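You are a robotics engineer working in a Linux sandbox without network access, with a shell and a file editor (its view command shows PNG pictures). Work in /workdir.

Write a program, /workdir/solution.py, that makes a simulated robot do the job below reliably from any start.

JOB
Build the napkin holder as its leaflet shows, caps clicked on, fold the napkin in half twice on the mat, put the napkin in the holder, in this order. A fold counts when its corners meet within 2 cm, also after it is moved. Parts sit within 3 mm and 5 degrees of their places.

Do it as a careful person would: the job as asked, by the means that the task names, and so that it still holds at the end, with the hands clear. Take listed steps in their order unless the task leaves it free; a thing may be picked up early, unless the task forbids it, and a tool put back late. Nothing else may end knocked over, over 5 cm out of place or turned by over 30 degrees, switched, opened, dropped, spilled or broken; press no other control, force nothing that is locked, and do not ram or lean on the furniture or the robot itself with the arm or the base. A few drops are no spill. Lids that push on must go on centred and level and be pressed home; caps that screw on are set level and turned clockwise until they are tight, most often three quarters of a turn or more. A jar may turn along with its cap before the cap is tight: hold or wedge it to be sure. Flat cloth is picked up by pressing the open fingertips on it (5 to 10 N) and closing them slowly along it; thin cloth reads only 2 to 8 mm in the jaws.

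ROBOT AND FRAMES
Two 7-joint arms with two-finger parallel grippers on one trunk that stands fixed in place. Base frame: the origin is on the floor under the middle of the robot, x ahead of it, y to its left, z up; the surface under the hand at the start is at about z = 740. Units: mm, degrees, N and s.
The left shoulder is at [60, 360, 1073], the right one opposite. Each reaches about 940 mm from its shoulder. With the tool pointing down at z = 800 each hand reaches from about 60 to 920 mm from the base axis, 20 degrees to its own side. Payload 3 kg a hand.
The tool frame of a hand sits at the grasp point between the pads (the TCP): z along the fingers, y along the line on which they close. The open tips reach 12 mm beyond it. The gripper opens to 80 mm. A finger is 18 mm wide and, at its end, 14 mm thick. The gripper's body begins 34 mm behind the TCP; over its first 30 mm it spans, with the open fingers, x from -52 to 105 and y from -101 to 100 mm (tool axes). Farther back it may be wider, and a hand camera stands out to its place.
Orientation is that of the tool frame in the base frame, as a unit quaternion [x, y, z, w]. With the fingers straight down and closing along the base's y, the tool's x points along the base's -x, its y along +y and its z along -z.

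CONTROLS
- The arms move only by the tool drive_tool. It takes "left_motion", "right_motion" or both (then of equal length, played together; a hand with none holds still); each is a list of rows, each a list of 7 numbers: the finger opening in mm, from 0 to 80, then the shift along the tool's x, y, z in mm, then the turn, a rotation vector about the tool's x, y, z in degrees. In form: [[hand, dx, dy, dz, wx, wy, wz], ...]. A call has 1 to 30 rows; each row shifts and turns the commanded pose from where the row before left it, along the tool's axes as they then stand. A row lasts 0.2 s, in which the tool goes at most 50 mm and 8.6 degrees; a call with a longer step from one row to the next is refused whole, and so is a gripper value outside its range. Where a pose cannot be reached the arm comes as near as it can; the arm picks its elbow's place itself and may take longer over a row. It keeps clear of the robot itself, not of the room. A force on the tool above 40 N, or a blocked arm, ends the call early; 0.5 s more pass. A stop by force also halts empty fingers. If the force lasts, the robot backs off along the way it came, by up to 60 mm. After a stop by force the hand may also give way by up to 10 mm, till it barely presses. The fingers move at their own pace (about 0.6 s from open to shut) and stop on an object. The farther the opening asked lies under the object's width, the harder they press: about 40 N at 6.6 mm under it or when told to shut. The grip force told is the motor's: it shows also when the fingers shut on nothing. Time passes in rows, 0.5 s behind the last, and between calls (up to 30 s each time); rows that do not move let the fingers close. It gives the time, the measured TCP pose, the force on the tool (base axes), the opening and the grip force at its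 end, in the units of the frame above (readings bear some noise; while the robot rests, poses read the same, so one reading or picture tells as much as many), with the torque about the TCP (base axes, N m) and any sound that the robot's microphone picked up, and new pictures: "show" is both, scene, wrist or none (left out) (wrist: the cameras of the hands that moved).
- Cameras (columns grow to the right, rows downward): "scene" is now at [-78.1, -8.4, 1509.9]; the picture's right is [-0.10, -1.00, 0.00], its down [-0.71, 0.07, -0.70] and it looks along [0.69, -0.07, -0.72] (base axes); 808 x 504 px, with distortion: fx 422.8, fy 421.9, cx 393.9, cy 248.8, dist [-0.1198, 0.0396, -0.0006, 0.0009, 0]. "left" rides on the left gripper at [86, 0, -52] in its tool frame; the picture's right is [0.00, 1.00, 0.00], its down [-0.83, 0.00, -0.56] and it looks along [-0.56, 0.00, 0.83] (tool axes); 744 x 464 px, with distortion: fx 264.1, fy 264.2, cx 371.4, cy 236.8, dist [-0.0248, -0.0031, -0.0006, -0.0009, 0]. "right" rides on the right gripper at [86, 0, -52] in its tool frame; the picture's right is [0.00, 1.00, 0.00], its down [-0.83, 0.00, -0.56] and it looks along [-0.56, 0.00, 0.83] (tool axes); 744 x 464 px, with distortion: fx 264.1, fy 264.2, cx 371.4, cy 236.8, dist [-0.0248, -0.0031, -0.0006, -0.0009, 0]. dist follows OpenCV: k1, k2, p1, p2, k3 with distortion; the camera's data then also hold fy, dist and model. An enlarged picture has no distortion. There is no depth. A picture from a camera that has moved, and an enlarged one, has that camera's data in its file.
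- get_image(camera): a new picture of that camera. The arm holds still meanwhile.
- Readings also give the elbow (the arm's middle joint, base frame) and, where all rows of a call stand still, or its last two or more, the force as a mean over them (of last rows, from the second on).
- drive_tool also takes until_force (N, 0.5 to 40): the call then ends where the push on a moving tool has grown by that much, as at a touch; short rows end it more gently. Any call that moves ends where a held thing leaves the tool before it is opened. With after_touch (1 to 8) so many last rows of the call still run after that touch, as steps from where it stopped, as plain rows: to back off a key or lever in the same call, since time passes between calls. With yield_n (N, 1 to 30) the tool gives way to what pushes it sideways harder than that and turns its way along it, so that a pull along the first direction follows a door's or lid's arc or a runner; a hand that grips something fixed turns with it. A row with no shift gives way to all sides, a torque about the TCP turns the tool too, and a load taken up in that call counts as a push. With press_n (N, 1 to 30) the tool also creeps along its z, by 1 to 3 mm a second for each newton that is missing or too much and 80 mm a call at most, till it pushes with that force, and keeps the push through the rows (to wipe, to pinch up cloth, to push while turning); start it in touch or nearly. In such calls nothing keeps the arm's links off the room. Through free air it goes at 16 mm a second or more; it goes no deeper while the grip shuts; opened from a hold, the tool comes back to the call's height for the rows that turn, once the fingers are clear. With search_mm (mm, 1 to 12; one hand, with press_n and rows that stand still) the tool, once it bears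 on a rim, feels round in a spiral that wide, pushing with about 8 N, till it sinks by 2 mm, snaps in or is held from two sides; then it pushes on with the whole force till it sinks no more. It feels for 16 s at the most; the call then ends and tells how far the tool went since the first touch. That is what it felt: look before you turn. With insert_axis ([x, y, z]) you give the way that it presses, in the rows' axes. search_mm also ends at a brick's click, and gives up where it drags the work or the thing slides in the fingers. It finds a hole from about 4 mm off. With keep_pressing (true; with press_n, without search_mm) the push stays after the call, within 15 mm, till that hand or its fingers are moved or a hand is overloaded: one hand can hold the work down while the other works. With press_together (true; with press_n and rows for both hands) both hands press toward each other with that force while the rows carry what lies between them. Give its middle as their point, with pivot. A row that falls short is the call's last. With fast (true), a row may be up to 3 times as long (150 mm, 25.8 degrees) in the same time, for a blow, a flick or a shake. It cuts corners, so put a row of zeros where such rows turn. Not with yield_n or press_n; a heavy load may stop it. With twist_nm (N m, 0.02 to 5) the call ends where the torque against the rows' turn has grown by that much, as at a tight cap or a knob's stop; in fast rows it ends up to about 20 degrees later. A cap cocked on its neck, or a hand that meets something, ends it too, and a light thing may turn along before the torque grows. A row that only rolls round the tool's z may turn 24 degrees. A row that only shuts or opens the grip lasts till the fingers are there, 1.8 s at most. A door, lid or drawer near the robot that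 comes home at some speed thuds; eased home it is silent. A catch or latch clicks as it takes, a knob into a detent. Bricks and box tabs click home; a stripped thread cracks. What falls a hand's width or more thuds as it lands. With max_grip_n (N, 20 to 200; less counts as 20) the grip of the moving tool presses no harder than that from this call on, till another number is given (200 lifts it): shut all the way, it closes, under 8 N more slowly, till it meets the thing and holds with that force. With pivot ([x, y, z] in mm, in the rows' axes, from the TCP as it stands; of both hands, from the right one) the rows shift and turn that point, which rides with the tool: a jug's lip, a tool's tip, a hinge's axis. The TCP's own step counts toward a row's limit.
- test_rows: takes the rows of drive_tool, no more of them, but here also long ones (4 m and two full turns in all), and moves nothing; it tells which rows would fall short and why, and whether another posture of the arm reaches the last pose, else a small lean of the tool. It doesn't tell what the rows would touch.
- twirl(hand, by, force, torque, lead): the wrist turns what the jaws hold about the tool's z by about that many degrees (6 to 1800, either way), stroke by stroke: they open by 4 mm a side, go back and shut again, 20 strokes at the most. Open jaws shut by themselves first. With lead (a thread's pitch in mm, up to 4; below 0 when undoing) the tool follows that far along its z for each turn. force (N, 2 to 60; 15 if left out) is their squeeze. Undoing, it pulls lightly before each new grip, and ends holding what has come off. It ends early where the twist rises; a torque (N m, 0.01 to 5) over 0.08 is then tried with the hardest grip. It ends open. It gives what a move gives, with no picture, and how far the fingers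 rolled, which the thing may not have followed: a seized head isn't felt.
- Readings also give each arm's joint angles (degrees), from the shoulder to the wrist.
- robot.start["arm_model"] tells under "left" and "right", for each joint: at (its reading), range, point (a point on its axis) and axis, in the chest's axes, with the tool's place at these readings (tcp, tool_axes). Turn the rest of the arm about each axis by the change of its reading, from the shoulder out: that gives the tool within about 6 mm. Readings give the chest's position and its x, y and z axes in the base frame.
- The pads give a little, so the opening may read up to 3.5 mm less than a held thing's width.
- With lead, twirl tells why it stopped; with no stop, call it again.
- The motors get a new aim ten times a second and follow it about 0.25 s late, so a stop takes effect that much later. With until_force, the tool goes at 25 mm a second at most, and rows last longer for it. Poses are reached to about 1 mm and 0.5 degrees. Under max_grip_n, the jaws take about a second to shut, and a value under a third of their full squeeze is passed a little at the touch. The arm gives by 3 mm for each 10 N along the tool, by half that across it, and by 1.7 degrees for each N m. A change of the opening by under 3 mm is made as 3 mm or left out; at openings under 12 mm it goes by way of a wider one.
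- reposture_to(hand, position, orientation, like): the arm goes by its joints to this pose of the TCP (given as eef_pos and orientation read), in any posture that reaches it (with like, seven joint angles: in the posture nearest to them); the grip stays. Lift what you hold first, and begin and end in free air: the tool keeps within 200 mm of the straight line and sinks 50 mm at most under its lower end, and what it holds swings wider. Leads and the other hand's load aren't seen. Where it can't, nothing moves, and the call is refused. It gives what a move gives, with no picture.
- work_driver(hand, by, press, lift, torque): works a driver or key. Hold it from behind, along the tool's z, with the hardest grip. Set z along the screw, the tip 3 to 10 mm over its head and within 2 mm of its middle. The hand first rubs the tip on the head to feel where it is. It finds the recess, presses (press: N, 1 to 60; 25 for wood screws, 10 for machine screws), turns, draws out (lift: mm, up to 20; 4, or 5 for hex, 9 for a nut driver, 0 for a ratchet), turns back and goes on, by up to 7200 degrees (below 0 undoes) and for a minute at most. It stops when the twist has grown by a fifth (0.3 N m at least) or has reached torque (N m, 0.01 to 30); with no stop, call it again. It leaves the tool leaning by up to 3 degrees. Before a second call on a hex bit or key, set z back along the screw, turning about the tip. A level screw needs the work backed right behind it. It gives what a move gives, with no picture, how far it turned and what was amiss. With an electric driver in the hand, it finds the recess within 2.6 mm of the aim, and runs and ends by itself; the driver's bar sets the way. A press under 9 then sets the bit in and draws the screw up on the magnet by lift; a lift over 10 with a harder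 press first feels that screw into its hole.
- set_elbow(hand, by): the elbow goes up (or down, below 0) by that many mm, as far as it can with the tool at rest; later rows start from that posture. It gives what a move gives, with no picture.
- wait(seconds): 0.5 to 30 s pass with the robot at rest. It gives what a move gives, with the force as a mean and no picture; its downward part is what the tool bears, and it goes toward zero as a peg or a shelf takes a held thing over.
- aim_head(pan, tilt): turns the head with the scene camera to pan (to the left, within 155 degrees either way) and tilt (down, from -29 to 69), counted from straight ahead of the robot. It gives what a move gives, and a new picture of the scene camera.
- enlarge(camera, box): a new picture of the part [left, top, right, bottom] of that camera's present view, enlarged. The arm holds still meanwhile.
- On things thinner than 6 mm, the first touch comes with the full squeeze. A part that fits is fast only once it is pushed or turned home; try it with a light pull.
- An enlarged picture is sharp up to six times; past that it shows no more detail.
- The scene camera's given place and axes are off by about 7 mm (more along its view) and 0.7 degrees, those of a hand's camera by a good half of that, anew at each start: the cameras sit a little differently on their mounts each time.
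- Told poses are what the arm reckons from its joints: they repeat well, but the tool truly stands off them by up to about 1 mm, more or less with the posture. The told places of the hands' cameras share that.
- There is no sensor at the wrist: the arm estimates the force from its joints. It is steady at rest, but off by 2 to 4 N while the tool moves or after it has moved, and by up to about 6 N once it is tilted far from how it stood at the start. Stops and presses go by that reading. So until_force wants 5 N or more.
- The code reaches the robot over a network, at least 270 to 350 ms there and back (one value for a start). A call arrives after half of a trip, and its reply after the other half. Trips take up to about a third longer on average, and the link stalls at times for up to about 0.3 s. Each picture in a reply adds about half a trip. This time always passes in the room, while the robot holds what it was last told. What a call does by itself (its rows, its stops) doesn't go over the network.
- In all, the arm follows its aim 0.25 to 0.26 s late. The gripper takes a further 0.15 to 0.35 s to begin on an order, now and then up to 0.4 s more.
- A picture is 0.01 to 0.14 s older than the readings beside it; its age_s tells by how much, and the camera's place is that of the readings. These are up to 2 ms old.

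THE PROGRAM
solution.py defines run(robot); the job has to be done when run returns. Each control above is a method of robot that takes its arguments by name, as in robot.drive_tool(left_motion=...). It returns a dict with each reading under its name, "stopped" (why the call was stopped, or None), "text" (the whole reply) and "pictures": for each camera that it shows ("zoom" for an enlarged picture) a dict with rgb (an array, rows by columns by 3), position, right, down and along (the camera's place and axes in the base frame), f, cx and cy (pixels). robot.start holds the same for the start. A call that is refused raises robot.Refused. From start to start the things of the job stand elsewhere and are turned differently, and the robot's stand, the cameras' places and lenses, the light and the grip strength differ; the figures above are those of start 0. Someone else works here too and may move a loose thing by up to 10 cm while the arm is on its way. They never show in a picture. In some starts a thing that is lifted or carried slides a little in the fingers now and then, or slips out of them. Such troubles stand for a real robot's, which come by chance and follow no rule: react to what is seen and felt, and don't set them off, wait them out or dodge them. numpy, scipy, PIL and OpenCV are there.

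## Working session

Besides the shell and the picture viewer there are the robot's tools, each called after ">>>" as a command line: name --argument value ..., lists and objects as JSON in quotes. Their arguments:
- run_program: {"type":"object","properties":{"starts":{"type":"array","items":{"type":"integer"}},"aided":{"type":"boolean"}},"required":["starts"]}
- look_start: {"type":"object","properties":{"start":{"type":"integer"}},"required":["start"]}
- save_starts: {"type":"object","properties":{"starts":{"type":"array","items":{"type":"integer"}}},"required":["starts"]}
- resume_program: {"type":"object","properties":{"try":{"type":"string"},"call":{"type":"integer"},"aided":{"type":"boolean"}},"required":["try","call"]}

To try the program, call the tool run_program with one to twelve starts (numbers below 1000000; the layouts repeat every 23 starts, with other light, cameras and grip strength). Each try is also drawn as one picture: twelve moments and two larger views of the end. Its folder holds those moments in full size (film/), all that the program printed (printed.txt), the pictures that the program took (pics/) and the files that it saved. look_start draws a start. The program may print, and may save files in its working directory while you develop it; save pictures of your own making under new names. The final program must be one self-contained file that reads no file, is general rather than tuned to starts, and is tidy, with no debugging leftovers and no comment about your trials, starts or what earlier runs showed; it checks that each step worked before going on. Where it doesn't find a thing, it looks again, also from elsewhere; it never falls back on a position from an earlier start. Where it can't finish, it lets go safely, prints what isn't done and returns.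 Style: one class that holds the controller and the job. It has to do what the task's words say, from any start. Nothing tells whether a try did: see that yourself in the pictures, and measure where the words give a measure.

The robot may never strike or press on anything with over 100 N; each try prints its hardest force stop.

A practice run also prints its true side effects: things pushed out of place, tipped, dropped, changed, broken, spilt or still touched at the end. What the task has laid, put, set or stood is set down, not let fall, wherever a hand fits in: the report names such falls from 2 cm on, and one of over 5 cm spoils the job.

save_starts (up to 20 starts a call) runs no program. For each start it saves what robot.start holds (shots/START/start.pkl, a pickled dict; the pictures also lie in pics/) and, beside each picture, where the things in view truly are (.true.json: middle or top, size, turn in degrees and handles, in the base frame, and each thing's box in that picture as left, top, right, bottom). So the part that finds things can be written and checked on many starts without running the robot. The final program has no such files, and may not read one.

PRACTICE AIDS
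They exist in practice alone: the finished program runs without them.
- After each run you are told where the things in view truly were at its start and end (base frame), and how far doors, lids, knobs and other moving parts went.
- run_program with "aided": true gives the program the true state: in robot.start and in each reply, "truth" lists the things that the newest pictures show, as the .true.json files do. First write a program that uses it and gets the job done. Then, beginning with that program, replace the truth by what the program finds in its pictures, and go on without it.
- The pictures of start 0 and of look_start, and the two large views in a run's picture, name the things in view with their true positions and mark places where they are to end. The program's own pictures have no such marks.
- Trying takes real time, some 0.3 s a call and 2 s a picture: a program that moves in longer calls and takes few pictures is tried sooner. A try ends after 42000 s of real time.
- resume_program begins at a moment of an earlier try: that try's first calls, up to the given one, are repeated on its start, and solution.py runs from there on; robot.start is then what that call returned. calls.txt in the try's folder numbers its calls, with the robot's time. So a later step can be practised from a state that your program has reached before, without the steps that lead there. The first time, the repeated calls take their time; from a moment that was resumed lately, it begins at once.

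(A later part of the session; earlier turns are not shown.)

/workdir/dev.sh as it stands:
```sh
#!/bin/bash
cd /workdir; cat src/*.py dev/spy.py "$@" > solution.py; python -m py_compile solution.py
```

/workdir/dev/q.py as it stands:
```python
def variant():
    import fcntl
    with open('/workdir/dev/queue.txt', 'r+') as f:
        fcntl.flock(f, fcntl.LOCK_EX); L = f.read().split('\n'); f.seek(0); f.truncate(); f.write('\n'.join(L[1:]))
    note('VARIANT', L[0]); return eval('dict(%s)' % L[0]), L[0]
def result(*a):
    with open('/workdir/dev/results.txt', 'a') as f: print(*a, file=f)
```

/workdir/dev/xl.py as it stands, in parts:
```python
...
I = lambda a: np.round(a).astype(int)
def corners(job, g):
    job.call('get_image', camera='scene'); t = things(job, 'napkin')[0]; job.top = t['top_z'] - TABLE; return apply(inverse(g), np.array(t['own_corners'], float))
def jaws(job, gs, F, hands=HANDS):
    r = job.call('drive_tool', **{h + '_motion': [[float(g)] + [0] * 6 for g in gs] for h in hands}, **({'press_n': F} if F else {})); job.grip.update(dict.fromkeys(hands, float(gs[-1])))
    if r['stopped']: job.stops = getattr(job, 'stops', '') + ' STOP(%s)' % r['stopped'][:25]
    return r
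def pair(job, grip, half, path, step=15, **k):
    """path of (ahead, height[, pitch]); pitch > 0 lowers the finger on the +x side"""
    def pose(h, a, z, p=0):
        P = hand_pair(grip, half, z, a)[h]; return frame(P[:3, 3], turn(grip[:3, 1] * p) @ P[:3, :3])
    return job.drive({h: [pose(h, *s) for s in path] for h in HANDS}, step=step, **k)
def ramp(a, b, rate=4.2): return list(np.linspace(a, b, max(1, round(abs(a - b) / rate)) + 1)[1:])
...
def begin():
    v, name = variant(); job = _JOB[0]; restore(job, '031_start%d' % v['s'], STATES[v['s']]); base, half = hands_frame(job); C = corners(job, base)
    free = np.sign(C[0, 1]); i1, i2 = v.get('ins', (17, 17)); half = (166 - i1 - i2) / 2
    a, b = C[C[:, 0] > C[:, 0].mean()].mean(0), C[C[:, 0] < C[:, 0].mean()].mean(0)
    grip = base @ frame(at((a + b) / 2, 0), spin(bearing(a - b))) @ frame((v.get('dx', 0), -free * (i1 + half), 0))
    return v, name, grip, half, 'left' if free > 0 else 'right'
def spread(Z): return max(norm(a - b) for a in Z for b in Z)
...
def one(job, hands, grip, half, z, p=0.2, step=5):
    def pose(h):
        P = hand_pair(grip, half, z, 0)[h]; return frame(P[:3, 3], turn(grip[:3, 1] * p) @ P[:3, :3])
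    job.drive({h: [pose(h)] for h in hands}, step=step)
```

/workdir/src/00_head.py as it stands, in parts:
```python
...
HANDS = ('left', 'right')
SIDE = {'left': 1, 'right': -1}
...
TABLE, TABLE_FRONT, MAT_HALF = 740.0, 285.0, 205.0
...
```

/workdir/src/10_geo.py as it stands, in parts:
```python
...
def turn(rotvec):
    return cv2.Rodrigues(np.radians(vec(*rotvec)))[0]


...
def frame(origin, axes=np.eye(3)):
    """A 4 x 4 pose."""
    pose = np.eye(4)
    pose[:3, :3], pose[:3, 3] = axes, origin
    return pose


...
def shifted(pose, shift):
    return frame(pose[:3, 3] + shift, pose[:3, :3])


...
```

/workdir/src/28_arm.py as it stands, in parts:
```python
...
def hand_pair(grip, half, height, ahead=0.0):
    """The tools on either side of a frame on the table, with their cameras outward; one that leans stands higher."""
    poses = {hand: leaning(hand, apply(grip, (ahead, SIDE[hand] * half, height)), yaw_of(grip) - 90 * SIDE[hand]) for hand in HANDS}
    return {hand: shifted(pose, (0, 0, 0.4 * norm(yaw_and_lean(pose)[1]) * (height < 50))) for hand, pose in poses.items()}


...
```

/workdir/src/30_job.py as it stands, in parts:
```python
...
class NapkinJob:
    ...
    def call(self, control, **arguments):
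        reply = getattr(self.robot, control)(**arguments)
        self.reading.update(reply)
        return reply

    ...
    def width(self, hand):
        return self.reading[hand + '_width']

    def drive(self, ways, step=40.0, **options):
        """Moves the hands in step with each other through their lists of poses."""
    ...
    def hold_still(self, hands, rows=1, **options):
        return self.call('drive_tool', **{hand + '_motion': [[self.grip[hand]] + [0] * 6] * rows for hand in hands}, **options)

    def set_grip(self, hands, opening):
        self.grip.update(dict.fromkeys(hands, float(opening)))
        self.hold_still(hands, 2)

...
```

```bash
cd /workdir && cat src/10_geo.py src/28_arm.py src/30_job.py
```

```text
# ---------------------------------------------------------------- geometry

def vec(*values):
    return np.array(values, float)


def at(point, z):
    """The place above or below a point at height z."""
    return vec(point[0], point[1], z)


def norm(v):
    return np.sqrt(np.square(v).sum(-1))


def unit(v):
    return v / np.maximum(norm(v), 1e-9)[..., None]


def heading(degrees):
    """The level unit vector that points at this angle."""
    return vec(np.cos(np.radians(degrees)), np.sin(np.radians(degrees)), 0)


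def bearing(v):
    return np.degrees(np.arctan2(v[1], v[0]))


def wrap(degrees, period=360):
    return (degrees + period / 2) % period - period / 2


def turn(rotvec):
    return cv2.Rodrigues(np.radians(vec(*rotvec)))[0]


def rotvec_of(axes):
    return np.degrees(Rotation.from_matrix(axes).as_rotvec())


def spin(degrees):
    c, s, _ = heading(degrees)
    return np.array([[c, -s, 0], [s, c, 0], [0, 0, 1]])


def frame(origin, axes=np.eye(3)):
    """A 4 x 4 pose."""
    pose = np.eye(4)
    pose[:3, :3], pose[:3, 3] = axes, origin
    return pose


def inverse(pose):
    return frame(-pose[:3, :3].T @ pose[:3, 3], pose[:3, :3].T)


def apply(pose, points):
    return np.asarray(points, float) @ pose[:3, :3].T + pose[:3, 3]


def nudged(pose, step):
    """The pose, shifted by step[:3] and turned by step[3:] in its own axes."""
    return pose @ frame(step[:3], turn(step[3:]))


def yaw_of(pose):
    return bearing(pose[:, 0])


def tool(point, yaw, lean=0.0, toward=0.0):
    """A tool pose with the fingers down. At yaw 0 the camera is on the robot's side;
    the fingers lean by `lean` degrees toward the bearing `toward`."""
    return frame(point, turn(lean * heading(toward - 90)) @ spin(yaw) @ DOWN)


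def yaw_and_lean(pose):
    """Splits a tool pose's orientation into its yaw and the rotation vector of its lean."""
    axis = vec(pose[1, 2], -pose[0, 2], 0)
    lean = unit(axis) * np.degrees(np.arctan2(norm(axis), -pose[2, 2]))
    return yaw_of(turn(-lean) @ pose[:3, :3] @ DOWN), lean


def shifted(pose, shift):
    return frame(pose[:3, 3] + shift, pose[:3, :3])


def raised(pose, z):
    return frame(at(pose[:3, 3], z), pose[:3, :3])


def slide(middle, shift, angle):
    """Motions that shift a thing and turn it about its middle, from none to the whole in eight steps."""
    return [frame(middle + shift * t, spin(angle * t)) @ frame(-middle) for t in np.linspace(0, 1, 9)]


def box(pose, x, y, z):
    """A box that spans these intervals in the given frame: its middle's pose and half sizes."""
    spans = np.array([x, y, z], float)
    return pose @ frame(spans.mean(1)), np.abs(spans[:, 1] - spans[:, 0]) / 2


def moved_boxes(pose, boxes):
    return [(pose @ middle, half) for middle, half in boxes]


def distance_to_boxes(boxes, points):
    """Signed distance from each point to the nearest box."""
    nearest = np.full(len(points), np.inf)
    for middle, half in boxes:
        excess = np.abs((points - middle[:3, 3]) @ middle[:3, :3]) - half
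        nearest = np.minimum(nearest, norm(np.maximum(excess, 0)) + np.minimum(excess.max(1), 0))
    return nearest


def hidden(boxes, eye, points):
    """Whether a box stands between the eye and each point."""
    blocked = np.zeros(len(points), bool)
    for middle, half in boxes:
        start = (eye - middle[:3, 3]) @ middle[:3, :3]
        ray = (points - eye) @ middle[:3, :3] + 1e-9
        one, other = (-half - start) / ray, (half - start) / ray
        enter, leave = np.minimum(one, other).max(1), np.maximum(one, other).min(1)
        blocked |= (enter < leave) & (enter < 1) & (leave > 0)
    return blocked


# ---------------------------------------------------------------- the arms

def shoulder(hand):
    return vec(60, 360 * SIDE[hand], 1073)


def stretch(hand, pose):
    """The distance from the shoulder to the wrist joint with the tool at this pose."""
    fingers = pose[:3, 2]
    back = shoulder(hand) - pose[:3, 3] + 207 * fingers
    return norm(back - 88 * unit(back - (back @ fingers) * fingers))


def twist(hand, pose):
    """How far the wrist's last joint is from the middle of its range at this pose."""
    return wrap(SIDE[hand] * (yaw_and_lean(pose)[0] - bearing(pose[:3, 3] - shoulder(hand))) + 45)


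def strain(hand, pose):
    """A cost that grows as the arm nears its limits."""
    length, turned = stretch(hand, pose), abs(twist(hand, pose))
    if length > MOST_STRETCH or turned > MOST_TWIST:
        return np.inf
    return (max(0, length - 660) / 12) ** 2 + (max(0, turned - 100) / 20) ** 2 + length / 500


def within_reach(hand, pose):
    """The pose, drawn in toward the shoulder as far as needed."""
    while stretch(hand, pose) > MOST_STRETCH - 15:
        pose = shifted(pose, 5 * unit(at(shoulder(hand) - pose[:3, 3], 0)))
    return pose


def leaning(hand, point, yaw):
    """The tool at this point and yaw, leaning no more than the arm needs to reach it."""
    toward = bearing(point - shoulder(hand))
    return next((pose for pose in (tool(point, yaw, lean, toward) for lean in range(30))
                 if stretch(hand, pose) < MOST_STRETCH - 8), tool(point, yaw, 30, toward))


def way_point(hand, pose):
    """A pose as seven numbers that can be blended: position, yaw within the wrist's range, lean."""
    yaw = bearing(pose[:3, 3] - shoulder(hand)) + SIDE[hand] * (twist(hand, pose) - 45)
    return np.r_[pose[:3, 3], yaw, yaw_and_lean(pose)[1]]


def motion_rows(points, opening):
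    """The rows of drive_tool that lead through these way points."""
    poses = [frame(p[:3], turn(p[4:]) @ spin(p[3]) @ DOWN) for p in points]
    steps = [inverse(a) @ b for a, b in zip(poses, poses[1:])]
    return [np.r_[opening, step[:3, 3], rotvec_of(step[:3, :3])].tolist() for step in steps]


def misfit(one, other):
    """Distance and angle between two poses."""
    step = inverse(one) @ other
    return norm(step[:3, 3]), norm(rotvec_of(step[:3, :3]))


def surface_points(boxes):
    points = [np.zeros((0, 3))]
    for middle, half in boxes:
        axes = [np.linspace(-h, h, 2 + int(h / 4)) for h in half]
        grid = np.stack(np.meshgrid(*axes), -1).reshape(-1, 3)
        points.append(apply(middle, grid[(np.abs(grid) > half - 1e-6).any(1)]))
    return np.concatenate(points)


@functools.lru_cache(maxsize=None)
def room_around_hand(opening):
    """The distance to the hand on a 4 mm grid in the tool's frame, and where that grid begins."""
    grid = np.stack(np.mgrid[-80:133:4, -128:129:4, -260:41:4], -1)
    return distance_to_boxes(hand_boxes(opening), grid.reshape(-1, 3)).reshape(grid.shape[:3]), grid[0, 0, 0]


def crowding(pose, opening, obstacles):
    """A cost that grows as the hand at this pose nears the obstacles."""
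    distances, origin = room_around_hand(opening)
    room = ndimage.map_coordinates(distances, ((apply(inverse(pose), obstacles) - origin) / 4).T, order=1, cval=99).min(initial=99)
    return np.inf if room < 2 else (max(0, 14 - room) / 3) ** 2


def cheapest(options, extra_cost, enough=12):
    """Of (cost, option) pairs, the one that costs least with its extra cost. That is only worked out
    where it can matter, and only till there are enough workable options."""
    best = (np.inf, None)
    for cost, option in sorted(options, key=lambda pair: pair[0]):
        if cost >= best[0] or not enough:
            break
        cost += extra_cost(option)
        enough -= cost < np.inf
        best = min(best, (cost, option), key=lambda pair: pair[0])
    return best


def hand_pair(grip, half, height, ahead=0.0):
    """The tools on either side of a frame on the table, with their cameras outward; one that leans stands higher."""
    poses = {hand: leaning(hand, apply(grip, (ahead, SIDE[hand] * half, height)), yaw_of(grip) - 90 * SIDE[hand]) for hand in HANDS}
    return {hand: shifted(pose, (0, 0, 0.4 * norm(yaw_and_lean(pose)[1]) * (height < 50))) for hand, pose in poses.items()}


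def pair_distance(grip, half, ahead=0.0):
    """How far from its shoulder the farther hand of such a pair is."""
    return max(norm((apply(grip, (ahead, SIDE[hand] * half, 0)) - shoulder(hand))[:2]) for hand in HANDS)


def pair_cost(poses, opening, obstacles):
    return sum(crowding(pose, opening, obstacles) + strain(hand, pose) / 10 + (norm(yaw_and_lean(pose)[1]) / 12) ** 2
               for hand, pose in poses.items())


# ---------------------------------------------------------------- the job

class Trouble(Exception):
    """A step didn't work."""


class Misfit(Trouble):
    """A part is still held, but doesn't sit in the fingers as it should or doesn't go in."""


class NapkinJob:
    def __init__(self, robot):
        self.robot = robot
        self.reading = dict(robot.start)
        self.grip = dict.fromkeys(HANDS, 80.0)
        self.mount = {}
        self.cast = dict.fromkeys(HANDS + ('scene',), np.zeros(2))
        self.holder = self.leaflet = self.rack = self.mat = self.napkin = None
        self.seated, self.capped = set(), set()
        self.loose_panels, self.loose_caps = [], []
        self.folds, self.stowed = 0, False

    # ------------------------------------------------------------ moving

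    def call(self, control, **arguments):
        reply = getattr(self.robot, control)(**arguments)
        self.reading.update(reply)
        return reply

    def pose(self, hand):
        return frame(self.reading[hand + '_eef_pos'], Rotation.from_quat(self.reading[hand + '_orientation']).as_matrix())

    def width(self, hand):
        return self.reading[hand + '_width']

    def drive(self, ways, step=40.0, **options):
        """Moves the hands in step with each other through their lists of poses."""
        points = {hand: [way_point(hand, self.pose(hand))] for hand in ways}
        count = 0
        for goals in zip(*ways.values()):
            legs = {hand: way_point(hand, goal) - points[hand][-1] for hand, goal in zip(ways, goals)}
            rows = 1 + int(max(max(norm(leg[:3]) / step, (abs(leg[3]) + norm(leg[4:])) / 8) for leg in legs.values()))
            for hand, leg in legs.items():
                points[hand] += [points[hand][-1] + leg * k / rows for k in range(1, rows + 1)]
            count += rows
        for first in range(0, count, 30):
            motions = {hand + '_motion': motion_rows(points[hand][first:first + 31], self.grip[hand]) for hand in ways}
            reply = self.call('drive_tool', **motions, **options)
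            if reply['stopped']:
                break
        return reply

    def move(self, ways, step=40.0, tolerance=4.0, **options):
        """Like drive, but the hands have to get there."""
        for _ in range(3):
            stopped = self.drive(ways, step, **options)['stopped']
            if stopped:
                raise Trouble(f'a move was stopped: {stopped}')
            ways = {hand: way[-1:] for hand, way in ways.items()}
            distance, angle = np.max([misfit(self.pose(hand), way[0]) for hand, way in ways.items()], axis=0)
            if distance < tolerance and angle < tolerance:
                return
        if distance > tolerance + 4 or angle > tolerance + 2:
            raise Trouble('a hand fell short of its goal')

    def travel(self, goals, **options):
        """Takes the hands up, across and down to their goals."""
        ways = {}
        for hand, goal in goals.items():
            start = self.pose(hand)
            low = TRAVEL if norm(start[:2, 3] - goal[:2, 3]) > 30 or misfit(start, goal)[1] > 10 else 0
            ways[hand] = [raised(start, max(start[2, 3], low)), raised(goal, max(goal[2, 3], low)), goal]
        self.move(ways, **options)

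    def hold_still(self, hands, rows=1, **options):
        return self.call('drive_tool', **{hand + '_motion': [[self.grip[hand]] + [0] * 6] * rows for hand in hands}, **options)

    def set_grip(self, hands, opening):
        self.grip.update(dict.fromkeys(hands, float(opening)))
        self.hold_still(hands, 2)

    def rise(self, hands, z=HOVER):
        """Draws the hands straight up, slowly at first."""
        low = [hand for hand in hands if self.pose(hand)[2, 3] < z - 5]
        if low:
            self.move({hand: [raised(self.pose(hand), z)] for hand in low}, step=15)

    def park(self, *hands):
        rests = {hand: tool((380, 600 * SIDE[hand], 1080), 0) for hand in hands}
        away = {hand: rest for hand, rest in rests.items() if misfit(self.pose(hand), rest)[0] > 20}
        if away:
            self.travel(away)

    def make_room_for(self, hand):
        self.park(*(other for other in HANDS if other != hand))

    # ------------------------------------------------------------ looking

    def look(self, camera):
        picture = self.call('get_image', camera=camera)['pictures'][camera]
        tint = tints(picture['rgb'])
        self.cast[camera] = colour_cast(tint, self.cast[camera])
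        tint[..., :2] -= self.cast[camera]
        view = dict(picture, tint=tint, smooth=cv2.GaussianBlur(np.float32(picture['rgb']), (0, 0), 0.6),
                    camera=nudged(camera_pose(picture), self.mount.get(camera, np.zeros(6))),
                    covered=np.zeros(tint.shape[:2], np.float32))
        if camera == 'scene':
            return view
        view.update(tool=self.pose(camera), opening=self.width(camera))
        view = masked(view, moved_boxes(view['tool'], grown(hand_boxes(0)[6:7], 4)))
        view['body'] = view['covered']
        return masked(view, moved_boxes(view['tool'], grown(finger_boxes(view['opening']), 4)))

    def views(self, hand, point, yaw=0.0, heights=(930, 1060)):
        """Views of a place from above, then from higher up and from either side."""
        self.make_room_for(hand)
        for aside, z in [(0, z) for z in heights] + [(130, heights[-1]), (-130, heights[-1])]:
            place = at(point, z) + spin(yaw) @ (0.3 * (865 - z), aside, 0)
            self.travel({hand: within_reach(hand, tool(place, yaw))})
            yield self.look(hand)

    def overviews(self):
        """Views of the table from the head, with the hands out of the way."""
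        self.park(*HANDS)
        for pan, tilt in ((0, 47), (-22, 50), (22, 50), (0, 60)):
            self.call('aim_head', pan=pan, tilt=tilt)
            yield self.look('scene')

    def track_holder(self, view, spans=(8, 8, 2, 2)):
        """The holder's pose in this view if it is about where it was, else None."""
        pose, support = track(view, holder_outline(self.seated, self.capped), self.holder, spans, tilt=0.3)
        if support < 0.72:
            return None
        self.holder = levelled(pose, TABLE)
        return frame(pose[:3, 3], self.holder[:3, :3])

    def spot_holder(self, view):
        """Takes the holder's rough place from a view that shows it anywhere."""
        rough = find_holder(view)
        if rough is not None:
            before = 0 if self.holder is None else yaw_of(self.holder)
            self.holder = frame(rough[:3, 3], spin(before + wrap(yaw_of(rough) - before, 90)))
        return rough is not None

    def measure_holder(self, hand):
        """Looks at the holder from above; the first time, this also calibrates the hand's camera."""
        self.make_room_for(hand)
        for attempt in range(5):
            if self.holder is None or attempt in (2, 4):
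                if not any(self.spot_holder(view) for view in self.overviews()):
                    break
            yaw = wrap(yaw_of(self.holder), 90)
            view = next(self.views(hand, self.holder[:3, 3], yaw, heights=(930 if attempt != 1 else 1000,)))
            if hand in self.mount and self.track_holder(view) is not None:
                return view
            if not self.spot_holder(view):
                continue
            if hand in self.mount:
                if self.track_holder(view, (20, 20, 2, 4)) is not None:
                    return view
                continue
            mount, pose, support = calibrate(view, self.holder, holder_outline(self.seated, self.capped))
            if support > 0.75 and norm(pose[:2, 3] - view['tool'][:2, 3]) < 180:
                self.mount[hand], self.holder = mount, levelled(pose, TABLE)
                return dict(view, camera=nudged(view['camera'], mount))
        raise Trouble("the holder isn't found")

    def built_boxes(self):
        """The holder with what is on it so far."""
        parts = [panel_box(slot_frame(side)) for side in self.seated] + [cap_box(cap_frame(k)) for k in self.capped]
        return moved_boxes(self.holder, holder_boxes() + parts)

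    def obstacles(self, but=None):
        """Points on everything that the hands have to keep clear of."""
        boxes = self.built_boxes()
        boxes += [panel_box(pose) for _, pose in self.loose_panels if pose is not but]
        boxes += [cap_box(pose) for pose in self.loose_caps if pose is not but]
        if self.leaflet is not None:
            boxes.append(box(self.leaflet @ frame((-3, 0, 0), turn((0, 27, 0))), (0, 1), (-500, 400), (0, 200)))
        return surface_points(boxes)

    def survey(self):
        """Finds the holder, which way its grain runs, and the leaflet that stands behind it."""
        for hand in HANDS:
            view = self.measure_holder(hand)
        if not grain_runs_along_x(view, self.holder):
            self.holder = self.holder @ frame((0, 0, 0), spin(90))
        self.see_caps()

    def see_panels(self, view):
        """Lists the panels that stand in the rack, as this view shows them."""
        view = masked(view, grown(self.built_boxes(), 3))
        found = []
        for colour in ('blue', 'white'):
            for rough in find_panels(view, colour, view['tool'][:2, 3], 260)[:5]:
                pose, support = track(view, panel_outline(), rough, (8, 3, 1, 2))
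                if support > 0.85 and panel_colour(view, pose) == colour:
                    found.append((colour, levelled(pose, TABLE + RACK_FLOOR)))
        self.loose_panels = found

    def find_panel(self, colour):
        """Looks for a panel of this colour: in the rack, and for the rack if that is not yet known."""
        for attempt in range(2):
            if self.rack is None or attempt:
                near = self.holder[:2, 3] - (0, 200)
                spotted = (find_panels(masked(view, grown(self.built_boxes(), 25)), colour, near, (250, 300))
                           for view in self.overviews())
                self.rack = next((poses[0][:3, 3] for poses in spotted if poses), at(near, TABLE))
            for view in self.views('right', self.rack, heights=(910, 1000)):
                self.see_panels(view)
                if any(name == colour for name, _ in self.loose_panels):
                    self.rack = np.mean([pose[:3, 3] for _, pose in self.loose_panels], axis=0)
                    return
        raise Trouble(f'no {colour} panel is found')

    def caps_in(self, view, middle, half):
        """The caps that stand on the table in this part of a view."""
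        view = masked(view, grown(self.built_boxes(), 1))
        found = []
        for rough in find_caps(view, middle, half):
            pose, support = track(view, cap_outline, rough, (6, 6, 0.3, 0))
            pose = frame(at(pose[:3, 3], TABLE))
            found.append((support + stands_out_white(view, pose), pose))
        return distinct([pose for score, pose in sorted(found, key=lambda pair: -pair[0]) if score > 1.62], 15)

    def see_caps(self):
        """Lists the loose caps, and notes where the leaflet stands."""
        middle, wanted = self.holder[:3, 3] + (130, 0, 0), 4 - len(self.capped)
        self.loose_caps = []
        for view in self.views('right', middle, heights=(950, 1040)):
            leaflet = find_leaflet(view, middle)
            self.leaflet = self.leaflet if leaflet is None else leaflet
            self.loose_caps = distinct(self.loose_caps + self.caps_in(view, middle[:2] - (50, 0), (280, 400)), 15)[:wanted]
            if len(self.loose_caps) == wanted and self.leaflet is not None:
                return

    # ------------------------------------------------------------ handling parts

    def pick(self, hand, part, locate, grasp, opening, widths):
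        """Takes the part that stands at this pose. `locate(view, pose)` gives its pose in a close view,
        `grasp` is the tool's pose on the part, and `widths` what the jaws should then read."""
        self.make_room_for(hand)
        self.grip[hand] = float(opening)
        for _ in range(4):
            self.travel({hand: raised(part @ grasp, HOVER)})
            part = locate(self.look(hand), part)
            if misfit(self.pose(hand), raised(part @ grasp, HOVER))[0] < 6:
                break
        else:
            raise Trouble("the part doesn't stay where it is")
        goal = part @ grasp
        self.move({hand: [raised(goal, 822)]}, step=10, tolerance=1.5)
        self.move({hand: [goal]}, step=10, tolerance=1.5, until_force=9)
        held = inverse(self.pose(hand)) @ part
        self.take(hand, widths)
        return held

    def take(self, hand, widths):
        """Shuts the jaws on a part that should read between these widths, and lifts it."""
        opening = self.grip[hand]
        self.set_grip([hand], 0)
        if not widths[0] < self.width(hand) < widths[1]:
            self.set_grip([hand], opening)
            raise Trouble('the jaws missed the part')
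        self.rise([hand], 850)

    def set_down(self, hand, held, yaw, force):
        """Lowers the held part, turned to this yaw, till it bears on the middle of the holder's floor."""
        self.rise([hand], TRAVEL)
        for attempt in range(3):
            goal = frame(at(self.holder[:3, 3], TABLE + FLOOR), spin(yaw)) @ inverse(held)
            self.travel({hand: shifted(goal, (0, 0, 100))})
            before = self.holder
            if self.track_holder(self.look(hand)) is None:
                self.measure_holder(hand)
            if misfit(before, self.holder)[0] < 10:
                break
        self.move({hand: [shifted(goal, (0, 0, 45))]}, step=15)
        self.drive({hand: [shifted(goal, (0, 0, -8))]}, step=3, until_force=force)
        return goal @ held

    def line_up(self, hand, held, shape, locate_held, above):
        """Brings the held part to the pose `above` on the holder, by pictures that show both.
        Returns the part's pose in the hand and the holder's pose as the last picture shows it."""
        hover = 30
        for _ in range(10):
            self.travel({hand: shifted(self.holder @ above, (0, 0, hover)) @ inverse(held)}, step=40 if hover else 12)
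            view = self.look(hand)
            held = inverse(view['tool']) @ locate_held(view, view['tool'] @ held)
            holder = self.track_holder(masked(view, grown([shape(view['tool'] @ held)], 1)))
            if holder is None:
                self.rise([hand], TRAVEL)
                self.measure_holder(hand)
                hover = 30
            elif hover:
                hover = 0
            else:
                return held, holder
        raise Misfit("the part can't be lined up with the holder")

    def settle(self, hand, goal, tolerance):
        """Corrects the tool till it stands this close to the goal, sideways."""
        for _ in range(6):
            if norm(self.pose(hand)[:2, 3] - goal[:2, 3]) < tolerance:
                break
            self.drive({hand: [goal]}, step=10)

    def loosen(self, hand, opening):
        """Takes the load off the tool, then opens the jaws."""
        for _ in range(4):
            push = self.reading[hand + '_contact_force'][2]
            if push < 5:
                break
            self.drive({hand: [shifted(self.pose(hand), (0, 0, 0.3 * push))]}, step=2)
        self.set_grip([hand], opening)

    def let_go(self, hand, opening):
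        self.loosen(hand, opening)
        self.rise([hand], 850)
```

```bash
cd /workdir && tail -42 dev/results.txt | head -33 | cut -c1-220; ls runs | tail -14; cat tools/ex.py; sed -n 1,60p src/25_models.py
```

```text
s=70,dx=1,oc=47,of=80,lc=78,c=[dict(d=62)] | mid [ 142 -136 -134  135] lift [ 141 -134 -133  133] shut [ 118 -118 -117  111] 3.8 3.4 
    H [131 128 123 121] end [105  97  92  99] [ -97  -99 -102  -96] e13 top 18.0
    carry 62 80 3 len 157 (7.9, 7.7) H [130 128 130 107] end [ 99 100  97  59] [-100 -101 -106 -111] e42 top 29.0 0.27
s=83,dx=1,oc=47,of=80,lc=78,c=[dict(d=38,op=56)] | mid [ 142 -137 -135  135] lift [ 138 -136 -134  132] shut [ 127 -114 -116  115] 3.8 4.2 
    H [145 128 124 120] end [132 114 107 113] [-70 -81 -84 -76] e28 top 22.0
    carry 38 56 3 len 161 (5.1, 13.4) H [189 189 165 146] end [181 127 135 122] [ 29  33 -76 -62] e114 top 24.0 0.31
s=68,dx=1,oc=47,of=80,lc=78,c=[dict(d=24,op=44)] | mid [ 142 -134 -133  134] lift [ 141 -135 -135  133] shut [ 125 -114 -113  114] 3.6 1.8 
    H [148 129 125 122] end [126 112 104  90] [-82 -91 -94 -97] e39 top 26.0
    carry 24 44 3 len 163 (1.8, 3.6) H [189 190 182 145] end [141 102 167 133] [108  80 -63 -70] e178 top 36.0 0.33
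096_start69
097_start70
098_start70
099_start69
100_start83
101_start69
102_start69
103_start69
104_start69
105_start69
106_start69
107_start70
108_start83
109_start68
"""ex.py cols width run... -> all enlarged pictures of these runs"""
from replay import *
cols,w=int(sys.argv[1]),int(sys.argv[2]); ims=[];names=[]
for r in sys.argv[3:]:
    d=glob.glob('/workdir/runs/%03d_*'%int(r))[0]; L=load_log(d)
    for n in [i+1 for i,l in enumerate(L) if l[0]=='enlarge']:
        ims.append(cv2.resize(pic(d,n,L),(w,int(w*0.66)),interpolation=cv2.INTER_AREA)); names.append('%s:%d'%(r,n))
sheet(ims,'/workdir/v/a.png',cols,1,names)


# ---------------------------------------------------------------- shapes

def finger_boxes(opening):
    gap = opening / 2
    return [box(np.eye(4), x, (side * gap, side * (gap + thick)), z) for side in (1, -1)
            for x, thick, z in (((-9, 9), 14, (2, 12)), ((-10, 10), 20, (-13, 2)), ((-11, 11), 26, (-34, -13)))]


def hand_boxes(opening):
    """Fingers, body, camera and wrist in the tool's frame."""
    origin = np.eye(4)
    camera = frame((90, 0, -63), turn((0, -34, 0)))
    return finger_boxes(opening) + [
        box(origin, (-22, 22), (-101, 101), (-60, -34)), box(origin, (-32, 32), (-104, 104), (-100, -60)),
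        box(origin, (-52, 0), (-18, 18), (-80, -41)), box(camera, (-15, 15), (-22, 22), (-14, 14)),
        box(origin, (0, 85), (-15, 15), (-95, -62)), box(origin, (-46, 46), (-46, 46), (-260, -100))]


def grown(boxes, margin):
    return [(middle, half + margin) for middle, half in boxes]


def post_frame(corner):
    """A post's place on the holder, with x and y pointing outward."""
    return frame((0, 0, 0), spin(90 * corner)) @ frame((POST_AT, POST_AT, 0))


def slot_frame(side):
    """Where a seated panel stands on the holder, with x along it."""
    return frame((0, 0, 0), spin(90 * side)) @ frame((POST_AT, 0, FLOOR), spin(90))


def prism_edges(pose, corners, bottom, top):
    ring = list(zip(corners, corners[1:] + corners[:1]))
    edges = [((*a, z), (*b, z)) for a, b in ring for z in (bottom, top)] + [((*a, bottom), (*a, top)) for a in corners]
    return [apply(pose, edge) for edge in edges]


def rectangle(x, y):
    return [(x, y), (-x, y), (-x, -y), (x, -y)]


def panel_box(pose):
    return box(pose, (-PANEL_HALF, PANEL_HALF), (-PANEL_THICK / 2, PANEL_THICK / 2), (0, PANEL_HIGH))


def cap_box(pose):
    return box(pose, (-CAP_RADIUS, CAP_RADIUS), (-CAP_RADIUS, CAP_RADIUS), (0, CAP_HIGH))


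def cap_frame(corner):
    return post_frame(corner) @ frame((0, 0, POST_TOP))


def holder_boxes():
    boxes = [box(np.eye(4), (-BASE_HALF, BASE_HALF), (-BASE_HALF, BASE_HALF), (0, FLOOR))]
    for corner in range(4):
        boxes += [box(post_frame(corner), x, y, (0, POST_TOP)) for x, y in (
```

```bash
cd /workdir && tail -50 dev/results.txt | cut -c1-200 | head -5; for r in 100 101 102 103 104 105 106; do grep -h VARIANT runs/${r}_*/spy.txt; done; cd tools && python ex.py 4 400 104 105 106
```

```text
s=70,dx=1,oc=47,of=80,lc=78,c=[dict(d=62)] | mid [ 142 -136 -134  135] lift [ 141 -134 -133  133] shut [ 118 -118 -117  111] 3.8 3.4 
    H [131 128 123 121] end [105  97  92  99] [ -97  -99 -102  -96] e13 top 18.0
    carry 62 80 3 len 157 (7.9, 7.7) H [130 128 130 107] end [ 99 100  97  59] [-100 -101 -106 -111] e42 top 29.0 0.27
s=83,dx=1,oc=47,of=80,lc=78,c=[dict(d=38,op=56)] | mid [ 142 -137 -135  135] lift [ 138 -136 -134  132] shut [ 127 -114 -116  115] 3.8 4.2 
    H [145 128 124 120] end [132 114 107 113] [-70 -81 -84 -76] e28 top 22.0
#0 VARIANT s=83,dx=1,seed=(38,14),op=80
#0 VARIANT s=69,dx=1,seed=(38,14),op=80,fin=6
#0 VARIANT s=69,dx=1,seed=(38,14),op=80,fin=4.5
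#0 VARIANT s=69,dx=1,seed=(38,14),op=80,fin=0,mg=20,lift=5
#0 VARIANT s=69,dx=1,oc=47,of=80,lc=45
#0 VARIANT s=69,dx=1,oc=47,of=80,lc=70
#0 VARIANT s=69,dx=1,oc=47,of=47,lc=0
```

View /workdir/v/a.png

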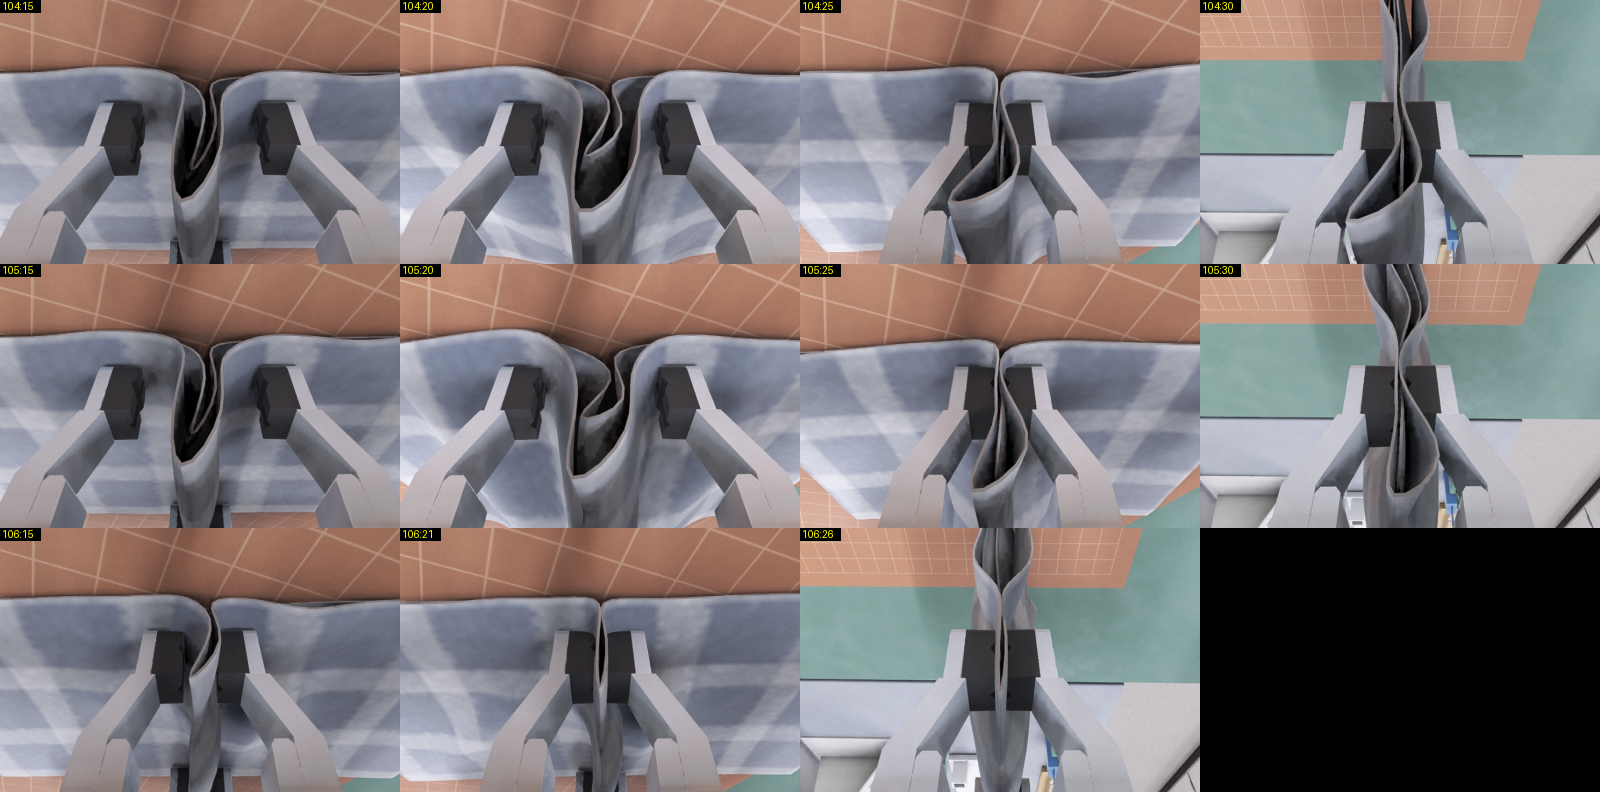

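```bash
cd /workdir && cat > dev/x22.py <<'EOF'
def press2(job, ends, F, n=None, pre=2):
    n = n or max(1, round(max(abs(job.grip[h] - e) for h, e in ends.items()) / 4.2))
    rows = {h + '_motion': [[float(g)] + [0] * 6 for g in [job.grip[h]] * pre + list(np.linspace(job.grip[h], e, n + 1)[1:]) + [e]] for h, e in ends.items()}
    r = job.call('drive_tool', **rows, press_n=F, keep_pressing=True); job.grip.update({h: float(e) for h, e in ends.items()})
    if r['stopped']: job.stops = getattr(job, 'stops', '') + ' STOP(%s)' % r['stopped'][:25]
def rolled(grip, half, fh, alpha, z, ahead=0, dzc=0):
    P = hand_pair(grip, half, z, ahead); c = P[fh][:3, 3]; M = frame(c, turn(-SIDE[fh] * alpha * grip[:3, 0])) @ frame(-c)
    return {h: M @ (p if h == fh else shifted(p, (0, 0, dzc))) for h, p in P.items()}
def go(job, list_, step=10, hands=HANDS): return job.drive({h: [P[h] for P in list_] for h in hands}, step=step)
def finish(job, half, fh, grip, v, dz=0):
    R = lambda g, a, z: rolled(g, half, fh, 0, z, a, dz)
    go(job, [R(grip, 0, 200)], 15); g = frame((440, 235, TABLE)); go(job, [R(g, 200, 190)], 20); job.hold_still(HANDS, 4); Z = corners(job, g); h = job.pose(fh)[2, 3] - TABLE - Z[:, 2]; H = float(np.median(h))
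    job.call('enlarge', camera=fh, box=[172, 230, 572, 455])
    path = [(H + 100, H + 2), (H + 40, H - 18), (H - 17, H - 38), (70, 72), (30, 36), (0, 20)]
    go(job, [R(g, path[0][0], 185), R(g, *path[0])], 20); job.hold_still(HANDS, 4); go(job, [R(g, *p) for p in path[1:]], 12); L = corners(job, g)
    job.set_grip(HANDS, 26); dz = 0; go(job, [R(g, *p) for p in [(-40, 25), (-65, 45), (-65, 130)]], 8); Z = corners(job, g)
    result('    H', I(h), 'laid e%d' % spread(L), 'end', I(Z[:, 0]), I(Z[:, 1]), 'e%d' % spread(Z), 'top', job.top)
def main(job):
    v, name, grip, half, fh = begin(); F = v.get('F', 7); out = [name, '|']; ch = 'left' if fh == 'right' else 'right'
    job.grip = {ch: float(v['oc']), fh: float(v['of'][0])}
    def show(tag): out.extend([tag, I(corners(job, grip)[:, 0])]); v.get('pics', 1) and job.call('enlarge', camera=fh, box=[172, 230, 572, 455])
    pair(job, grip, half, [(0, 35), (0, 19)], 25); one(job, HANDS, grip, half, 16)
    press2(job, {ch: 12, fh: v['of'][1]}, F, pre=5)
    one(job, [ch], grip, half, 19); jaws(job, [0] * 3, 0, [ch]); show('c')
    go(job, [rolled(grip, half, fh, 0, 22)], 5, [fh]); jaws(job, [v.get('wide', 80)] * 3, 0, [fh])
    for a, z in v['st']: go(job, [rolled(grip, half, fh, a, z, 0, -3)], 6); show('%d/%d' % (a, z))
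    if 'last' in v: go(job, [rolled(grip, half, fh, *v['last'], 0, -3)], 6)
    jaws(job, ramp(job.grip[fh], 8, 6) + [0, 0], 0, [fh]); show('shut'); out += [job.width(fh), job.width(ch)]; result(*out, getattr(job, 'stops', ''))
    finish(job, half, fh, grip, v, -3)
EOF
./dev.sh dev/nap.py dev/q.py dev/xl.py dev/x22.py; : > dev/results.txt
cat > dev/queue.txt <<'EOF'
s=83,dx=1,oc=80,of=(80,40),st=[(15,24),(30,28),(30,45)]
s=68,dx=1,oc=70,of=(70,30),st=[(25,26),(35,45),(40,70)]
EOF
```

```text
(no output)
```

>>> resume_program --try "031_start83" --call 62 --aided true

```text
start 83: the program ran to its end; ended at 237 s after 34 calls; force stops 0; side effects: none; picture: runs/110_start83/film.png
truly, at the start (base frame, mm): holder middle [559.0, -82.0, 768.0], turned -89.0 degrees; snowflake panel middle [642.0, -272.0, 764.0], turned -12.0 degrees; lettered panel middle [635.0, -307.0, 764.0], turned -12.0 degrees; snowflake panel middle [627.0, -343.0, 764.0], turned -12.0 degrees; lettered panel middle [620.0, -378.0, 764.0], turned -12.0 degrees; snow cap middle [728.0, -23.0, 750.0], turned -96.0 degrees; snow cap middle [792.0, -44.0, 750.0], turned 73.0 degrees; snow cap middle [817.0, -157.0, 750.0], turned -86.0 degrees; snow cap middle [785.0, -285.0, 750.0], turned -114.0 degrees; napkin middle [763.0, 321.0, 741.0], its own corners [[564.0, 449.0, 741.0], [633.0, 123.0, 741.0], [961.0, 199.0, 741.0], [894.0, 511.0, 741.0]], 98% lying open; mat top [710.0, 260.0, 740.0], turned 90.0 degrees; holder top [559.0, -82.0, 748.0], turned 91.0 degrees; panel rest middle [631.0, -325.0, 748.0], turned -102.0 degrees; long snowflake arm middle [585.0, -472.0, 746.0], turned -3.0 degrees; long snowflake arm middle [585.0, -538.0, 746.0], turned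 1.0 degrees; long snowflake arm middle [735.0, -472.0, 746.0], turned 3.0 degrees
truly, at the end (base frame, mm): holder middle [559.0, -82.0, 768.0], turned -89.0 degrees; snowflake panel middle [642.0, -272.0, 764.0], turned -12.0 degrees; lettered panel middle [635.0, -307.0, 764.0], turned -12.0 degrees; snowflake panel middle [627.0, -343.0, 764.0], turned -12.0 degrees; snow cap middle [728.0, -23.0, 750.0], turned -96.0 degrees; snow cap middle [792.0, -44.0, 750.0], turned 73.0 degrees; snow cap middle [817.0, -157.0, 750.0], turned -86.0 degrees; snow cap middle [785.0, -285.0, 750.0], turned -114.0 degrees; napkin middle [497.0, 234.0, 743.0], its own corners [[601.0, 179.0, 742.0], [572.0, 149.0, 741.0], [567.0, 148.0, 741.0], [573.0, 158.0, 742.0]], 27% lying open; mat top [710.0, 260.0, 740.0], turned 90.0 degrees; holder top [559.0, -82.0, 748.0], turned 91.0 degrees
calls 34 time 236
```

>>> resume_program --try "031_start68" --call 65 --aided true

```text
start 68: the program ran to its end; ended at 242 s after 34 calls; force stops 0; side effects: none; picture: runs/111_start68/film.png
truly, at the start (base frame, mm): holder middle [552.0, 14.0, 768.0], turned -90.0 degrees; snowflake panel middle [624.0, -185.0, 764.0], turned 7.0 degrees; lettered panel middle [628.0, -221.0, 764.0], turned 7.0 degrees; snowflake panel middle [632.0, -257.0, 764.0], turned 7.0 degrees; lettered panel middle [637.0, -292.0, 764.0], turned 7.0 degrees; snow cap middle [754.0, 8.0, 750.0], turned -136.0 degrees; snow cap middle [736.0, -58.0, 750.0], turned 61.0 degrees; snow cap middle [788.0, -141.0, 750.0], turned -112.0 degrees; snow cap middle [807.0, -232.0, 750.0], turned 27.0 degrees; napkin middle [719.0, 405.0, 741.0], its own corners [[491.0, 471.0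, 741.0], [652.0, 180.0, 741.0], [943.0, 346.0, 741.0], [791.0, 623.0, 741.0]], 98% lying open; mat top [710.0, 360.0, 740.0], turned 90.0 degrees; holder top [552.0, 14.0, 748.0], turned 90.0 degrees; panel rest middle [630.0, -239.0, 748.0], turned -83.0 degrees; long snowflake arm middle [585.0, -372.0, 746.0], turned -3.0 degrees; long snowflake arm middle [585.0, -438.0, 746.0], turned 1.0 degrees; long snowflake arm middle [735.0, -372.0, 746.0], turned 3.0 degrees
truly, at the end (base frame, mm): holder middle [552.0, 14.0, 768.0], turned -90.0 degrees; snowflake panel middle [624.0, -185.0, 764.0], turned 7.0 degrees; lettered panel middle [628.0, -221.0, 764.0], turned 7.0 degrees; snowflake panel middle [632.0, -257.0, 764.0], turned 7.0 degrees; lettered panel middle [637.0, -292.0, 764.0], turned 7.0 degrees; snow cap middle [736.0, -58.0, 750.0], turned 61.0 degrees; snow cap middle [788.0, -141.0, 750.0], turned -112.0 degrees; snow cap middle [807.0, -232.0, 750.0], turned 27.0 degrees; napkin middle [474.0, 235.0, 743.0], its own corners [[588.0, 184.0, 741.0], [553.0, 159.0, 741.0], [548.0, 154.0, 741.0], [539.0, 149.0, 741.0]], 28% lying open; mat top [710.0, 360.0, 740.0], turned 90.0 degrees; holder top [552.0, 14.0, 748.0], turned 90.0 degrees
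calls 34 time 241
```

```bash
cd /workdir && cat dev/results.txt; cd tools && python ex.py 6 300 110 111
```

```text
s=83,dx=1,oc=80,of=(80,40),st=[(15,24),(30,28),(30,45)] | c [ 148 -146 -145  142] 15/24 [ 144 -145 -143  139] 30/28 [ 142 -143 -141  137] 30/45 [ 133 -133 -132  128] shut [ 128 -123 -121  123] 2.9 3.5 
    H [183 158 155 157] laid e46 end [161 132 127 133] [-56 -86 -87 -77] e46 top 18.0
s=68,dx=1,oc=70,of=(70,30),st=[(25,26),(35,45),(40,70)] | c [ 150 -144 -144  143] 25/26 [ 143 -139 -139  135] 35/45 [ 127 -123 -124  118] 40/70 [100 -92 -94  92] shut [ 97 -83 -85  86] 3.2 3.6 
    H [187 155 152 144] laid e53 end [148 113 108  99] [-51 -76 -81 -86] e60 top 24.0
```

View /workdir/v/a.png

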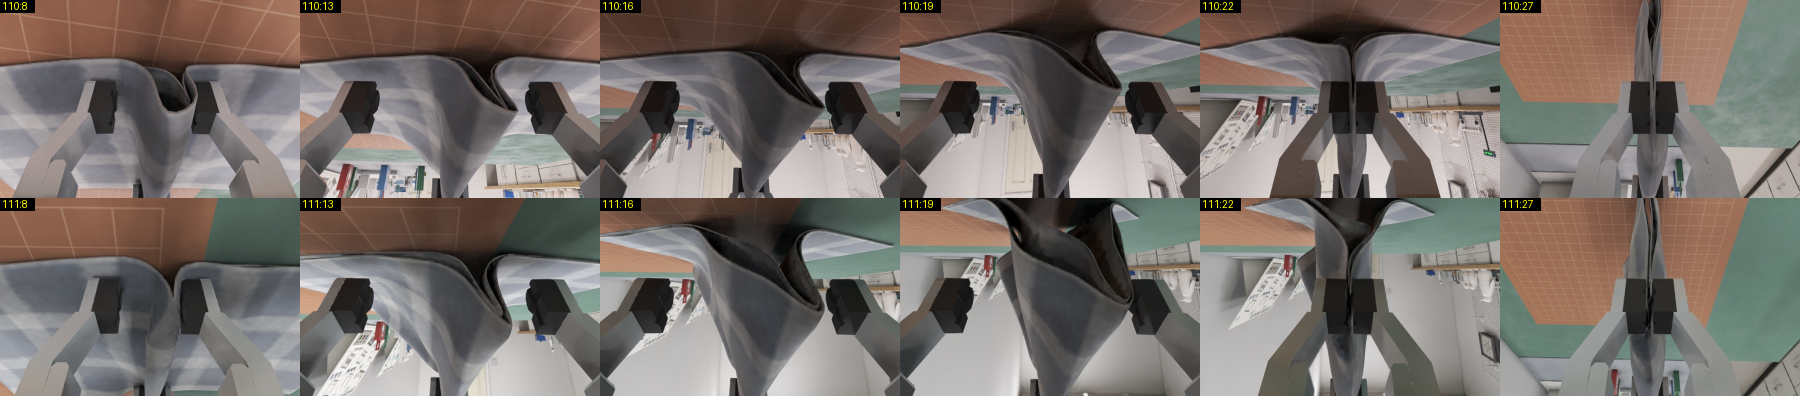

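```bash
cd /workdir && python - <<'EOF'
s=open('dev/x22.py').read()
s=s[:s.index('def main(job)')]
open('dev/xm.py','w').write(s)
open('dev/x23.py','w').write('''
def main(job):
    v, name, grip, half, fh = begin(); F = v.get('F', 7); op, gap = v.get('seed', (38, 14)); job.grip = dict.fromkeys(HANDS, float(op)); out = [name, '|']
    ch = 'left' if fh == 'right' else 'right'
    def show(tag): out.extend([tag, I(corners(job, grip)[:, 0])]); job.call('enlarge', camera=fh, box=[172, 230, 572, 455])
    pair(job, grip, half, [(0, 35), (0, 19)], 25); one(job, HANDS, grip, half, 16)
    press2(job, {ch: gap, fh: gap}, F, pre=5)
    for h, o in ((ch, v.get('oc', 47)), (fh, v.get('of', 80))):
        job.drive({h: [shifted(job.pose(h), (0, 0, 10))]}, step=5); jaws(job, [o] * 3, 0, [h]); one(job, [h], grip, half, 16); press2(job, {h: o}, F, pre=3)
    press2(job, {ch: 12, fh: v['f0']}, F); show('mid')
    one(job, [ch], grip, half, 19); jaws(job, [0] * 3, 0, [ch])
    for c, f in v['st']:
        one(job, [ch], grip, half, c, step=8); show('c%d' % c)
        if f < job.grip[fh]: press2(job, {fh: f}, v.get('F2', F))
    one(job, [fh], grip, half, 18); jaws(job, [0] * 3, 0, [fh])
    show('shut'); out += [job.width(fh), job.width(ch)]; result(*out, getattr(job, 'stops', ''))
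    finish(job, half, fh, grip, v, v.get('dz', 16))
''')
EOF
./dev.sh dev/nap.py dev/q.py dev/xl.py dev/xm.py dev/x23.py; : > dev/results.txt
cat > dev/queue.txt <<'EOF'
s=83,dx=1,f0=45,st=[(80,45),(105,12)]
s=68,dx=1,f0=68,st=[(65,45),(95,12)]
EOF
```

```text
(no output)
```

>>> resume_program --try "031_start83" --call 62 --aided true

```text
start 83: the program ran to its end; ended at 241 s after 40 calls; force stops 0; side effects: none; picture: runs/112_start83/film.png
truly, at the start (base frame, mm): holder middle [559.0, -82.0, 768.0], turned -89.0 degrees; snowflake panel middle [642.0, -272.0, 764.0], turned -12.0 degrees; lettered panel middle [635.0, -307.0, 764.0], turned -12.0 degrees; snowflake panel middle [627.0, -343.0, 764.0], turned -12.0 degrees; lettered panel middle [620.0, -378.0, 764.0], turned -12.0 degrees; snow cap middle [728.0, -23.0, 750.0], turned -96.0 degrees; snow cap middle [792.0, -44.0, 750.0], turned 73.0 degrees; snow cap middle [817.0, -157.0, 750.0], turned -86.0 degrees; snow cap middle [785.0, -285.0, 750.0], turned -114.0 degrees; napkin middle [763.0, 321.0, 741.0], its own corners [[564.0, 449.0, 741.0], [633.0, 123.0, 741.0], [961.0, 199.0, 741.0], [894.0, 511.0, 741.0]], 98% lying open; mat top [710.0, 260.0, 740.0], turned 90.0 degrees; holder top [559.0, -82.0, 748.0], turned 91.0 degrees; panel rest middle [631.0, -325.0, 748.0], turned -102.0 degrees; long snowflake arm middle [585.0, -472.0, 746.0], turned -3.0 degrees; long snowflake arm middle [585.0, -538.0, 746.0], turned 1.0 degrees; long snowflake arm middle [735.0, -472.0, 746.0], turned 3.0 degrees
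truly, at the end (base frame, mm): holder middle [559.0, -82.0, 768.0], turned -89.0 degrees; snowflake panel middle [642.0, -272.0, 764.0], turned -12.0 degrees; snow cap middle [728.0, -23.0, 750.0], turned -96.0 degrees; snow cap middle [792.0, -44.0, 750.0], turned 73.0 degrees; snow cap middle [817.0, -157.0, 750.0], turned -86.0 degrees; napkin middle [481.0, 236.0, 745.0], its own corners [[562.0, 157.0, 743.0], [547.0, 147.0, 742.0], [544.0, 142.0, 741.0], [522.0, 144.0, 741.0]], 26% lying open; mat top [710.0, 260.0, 740.0], turned 90.0 degrees; holder top [559.0, -82.0, 748.0], turned 91.0 degrees
calls 40 time 240
```

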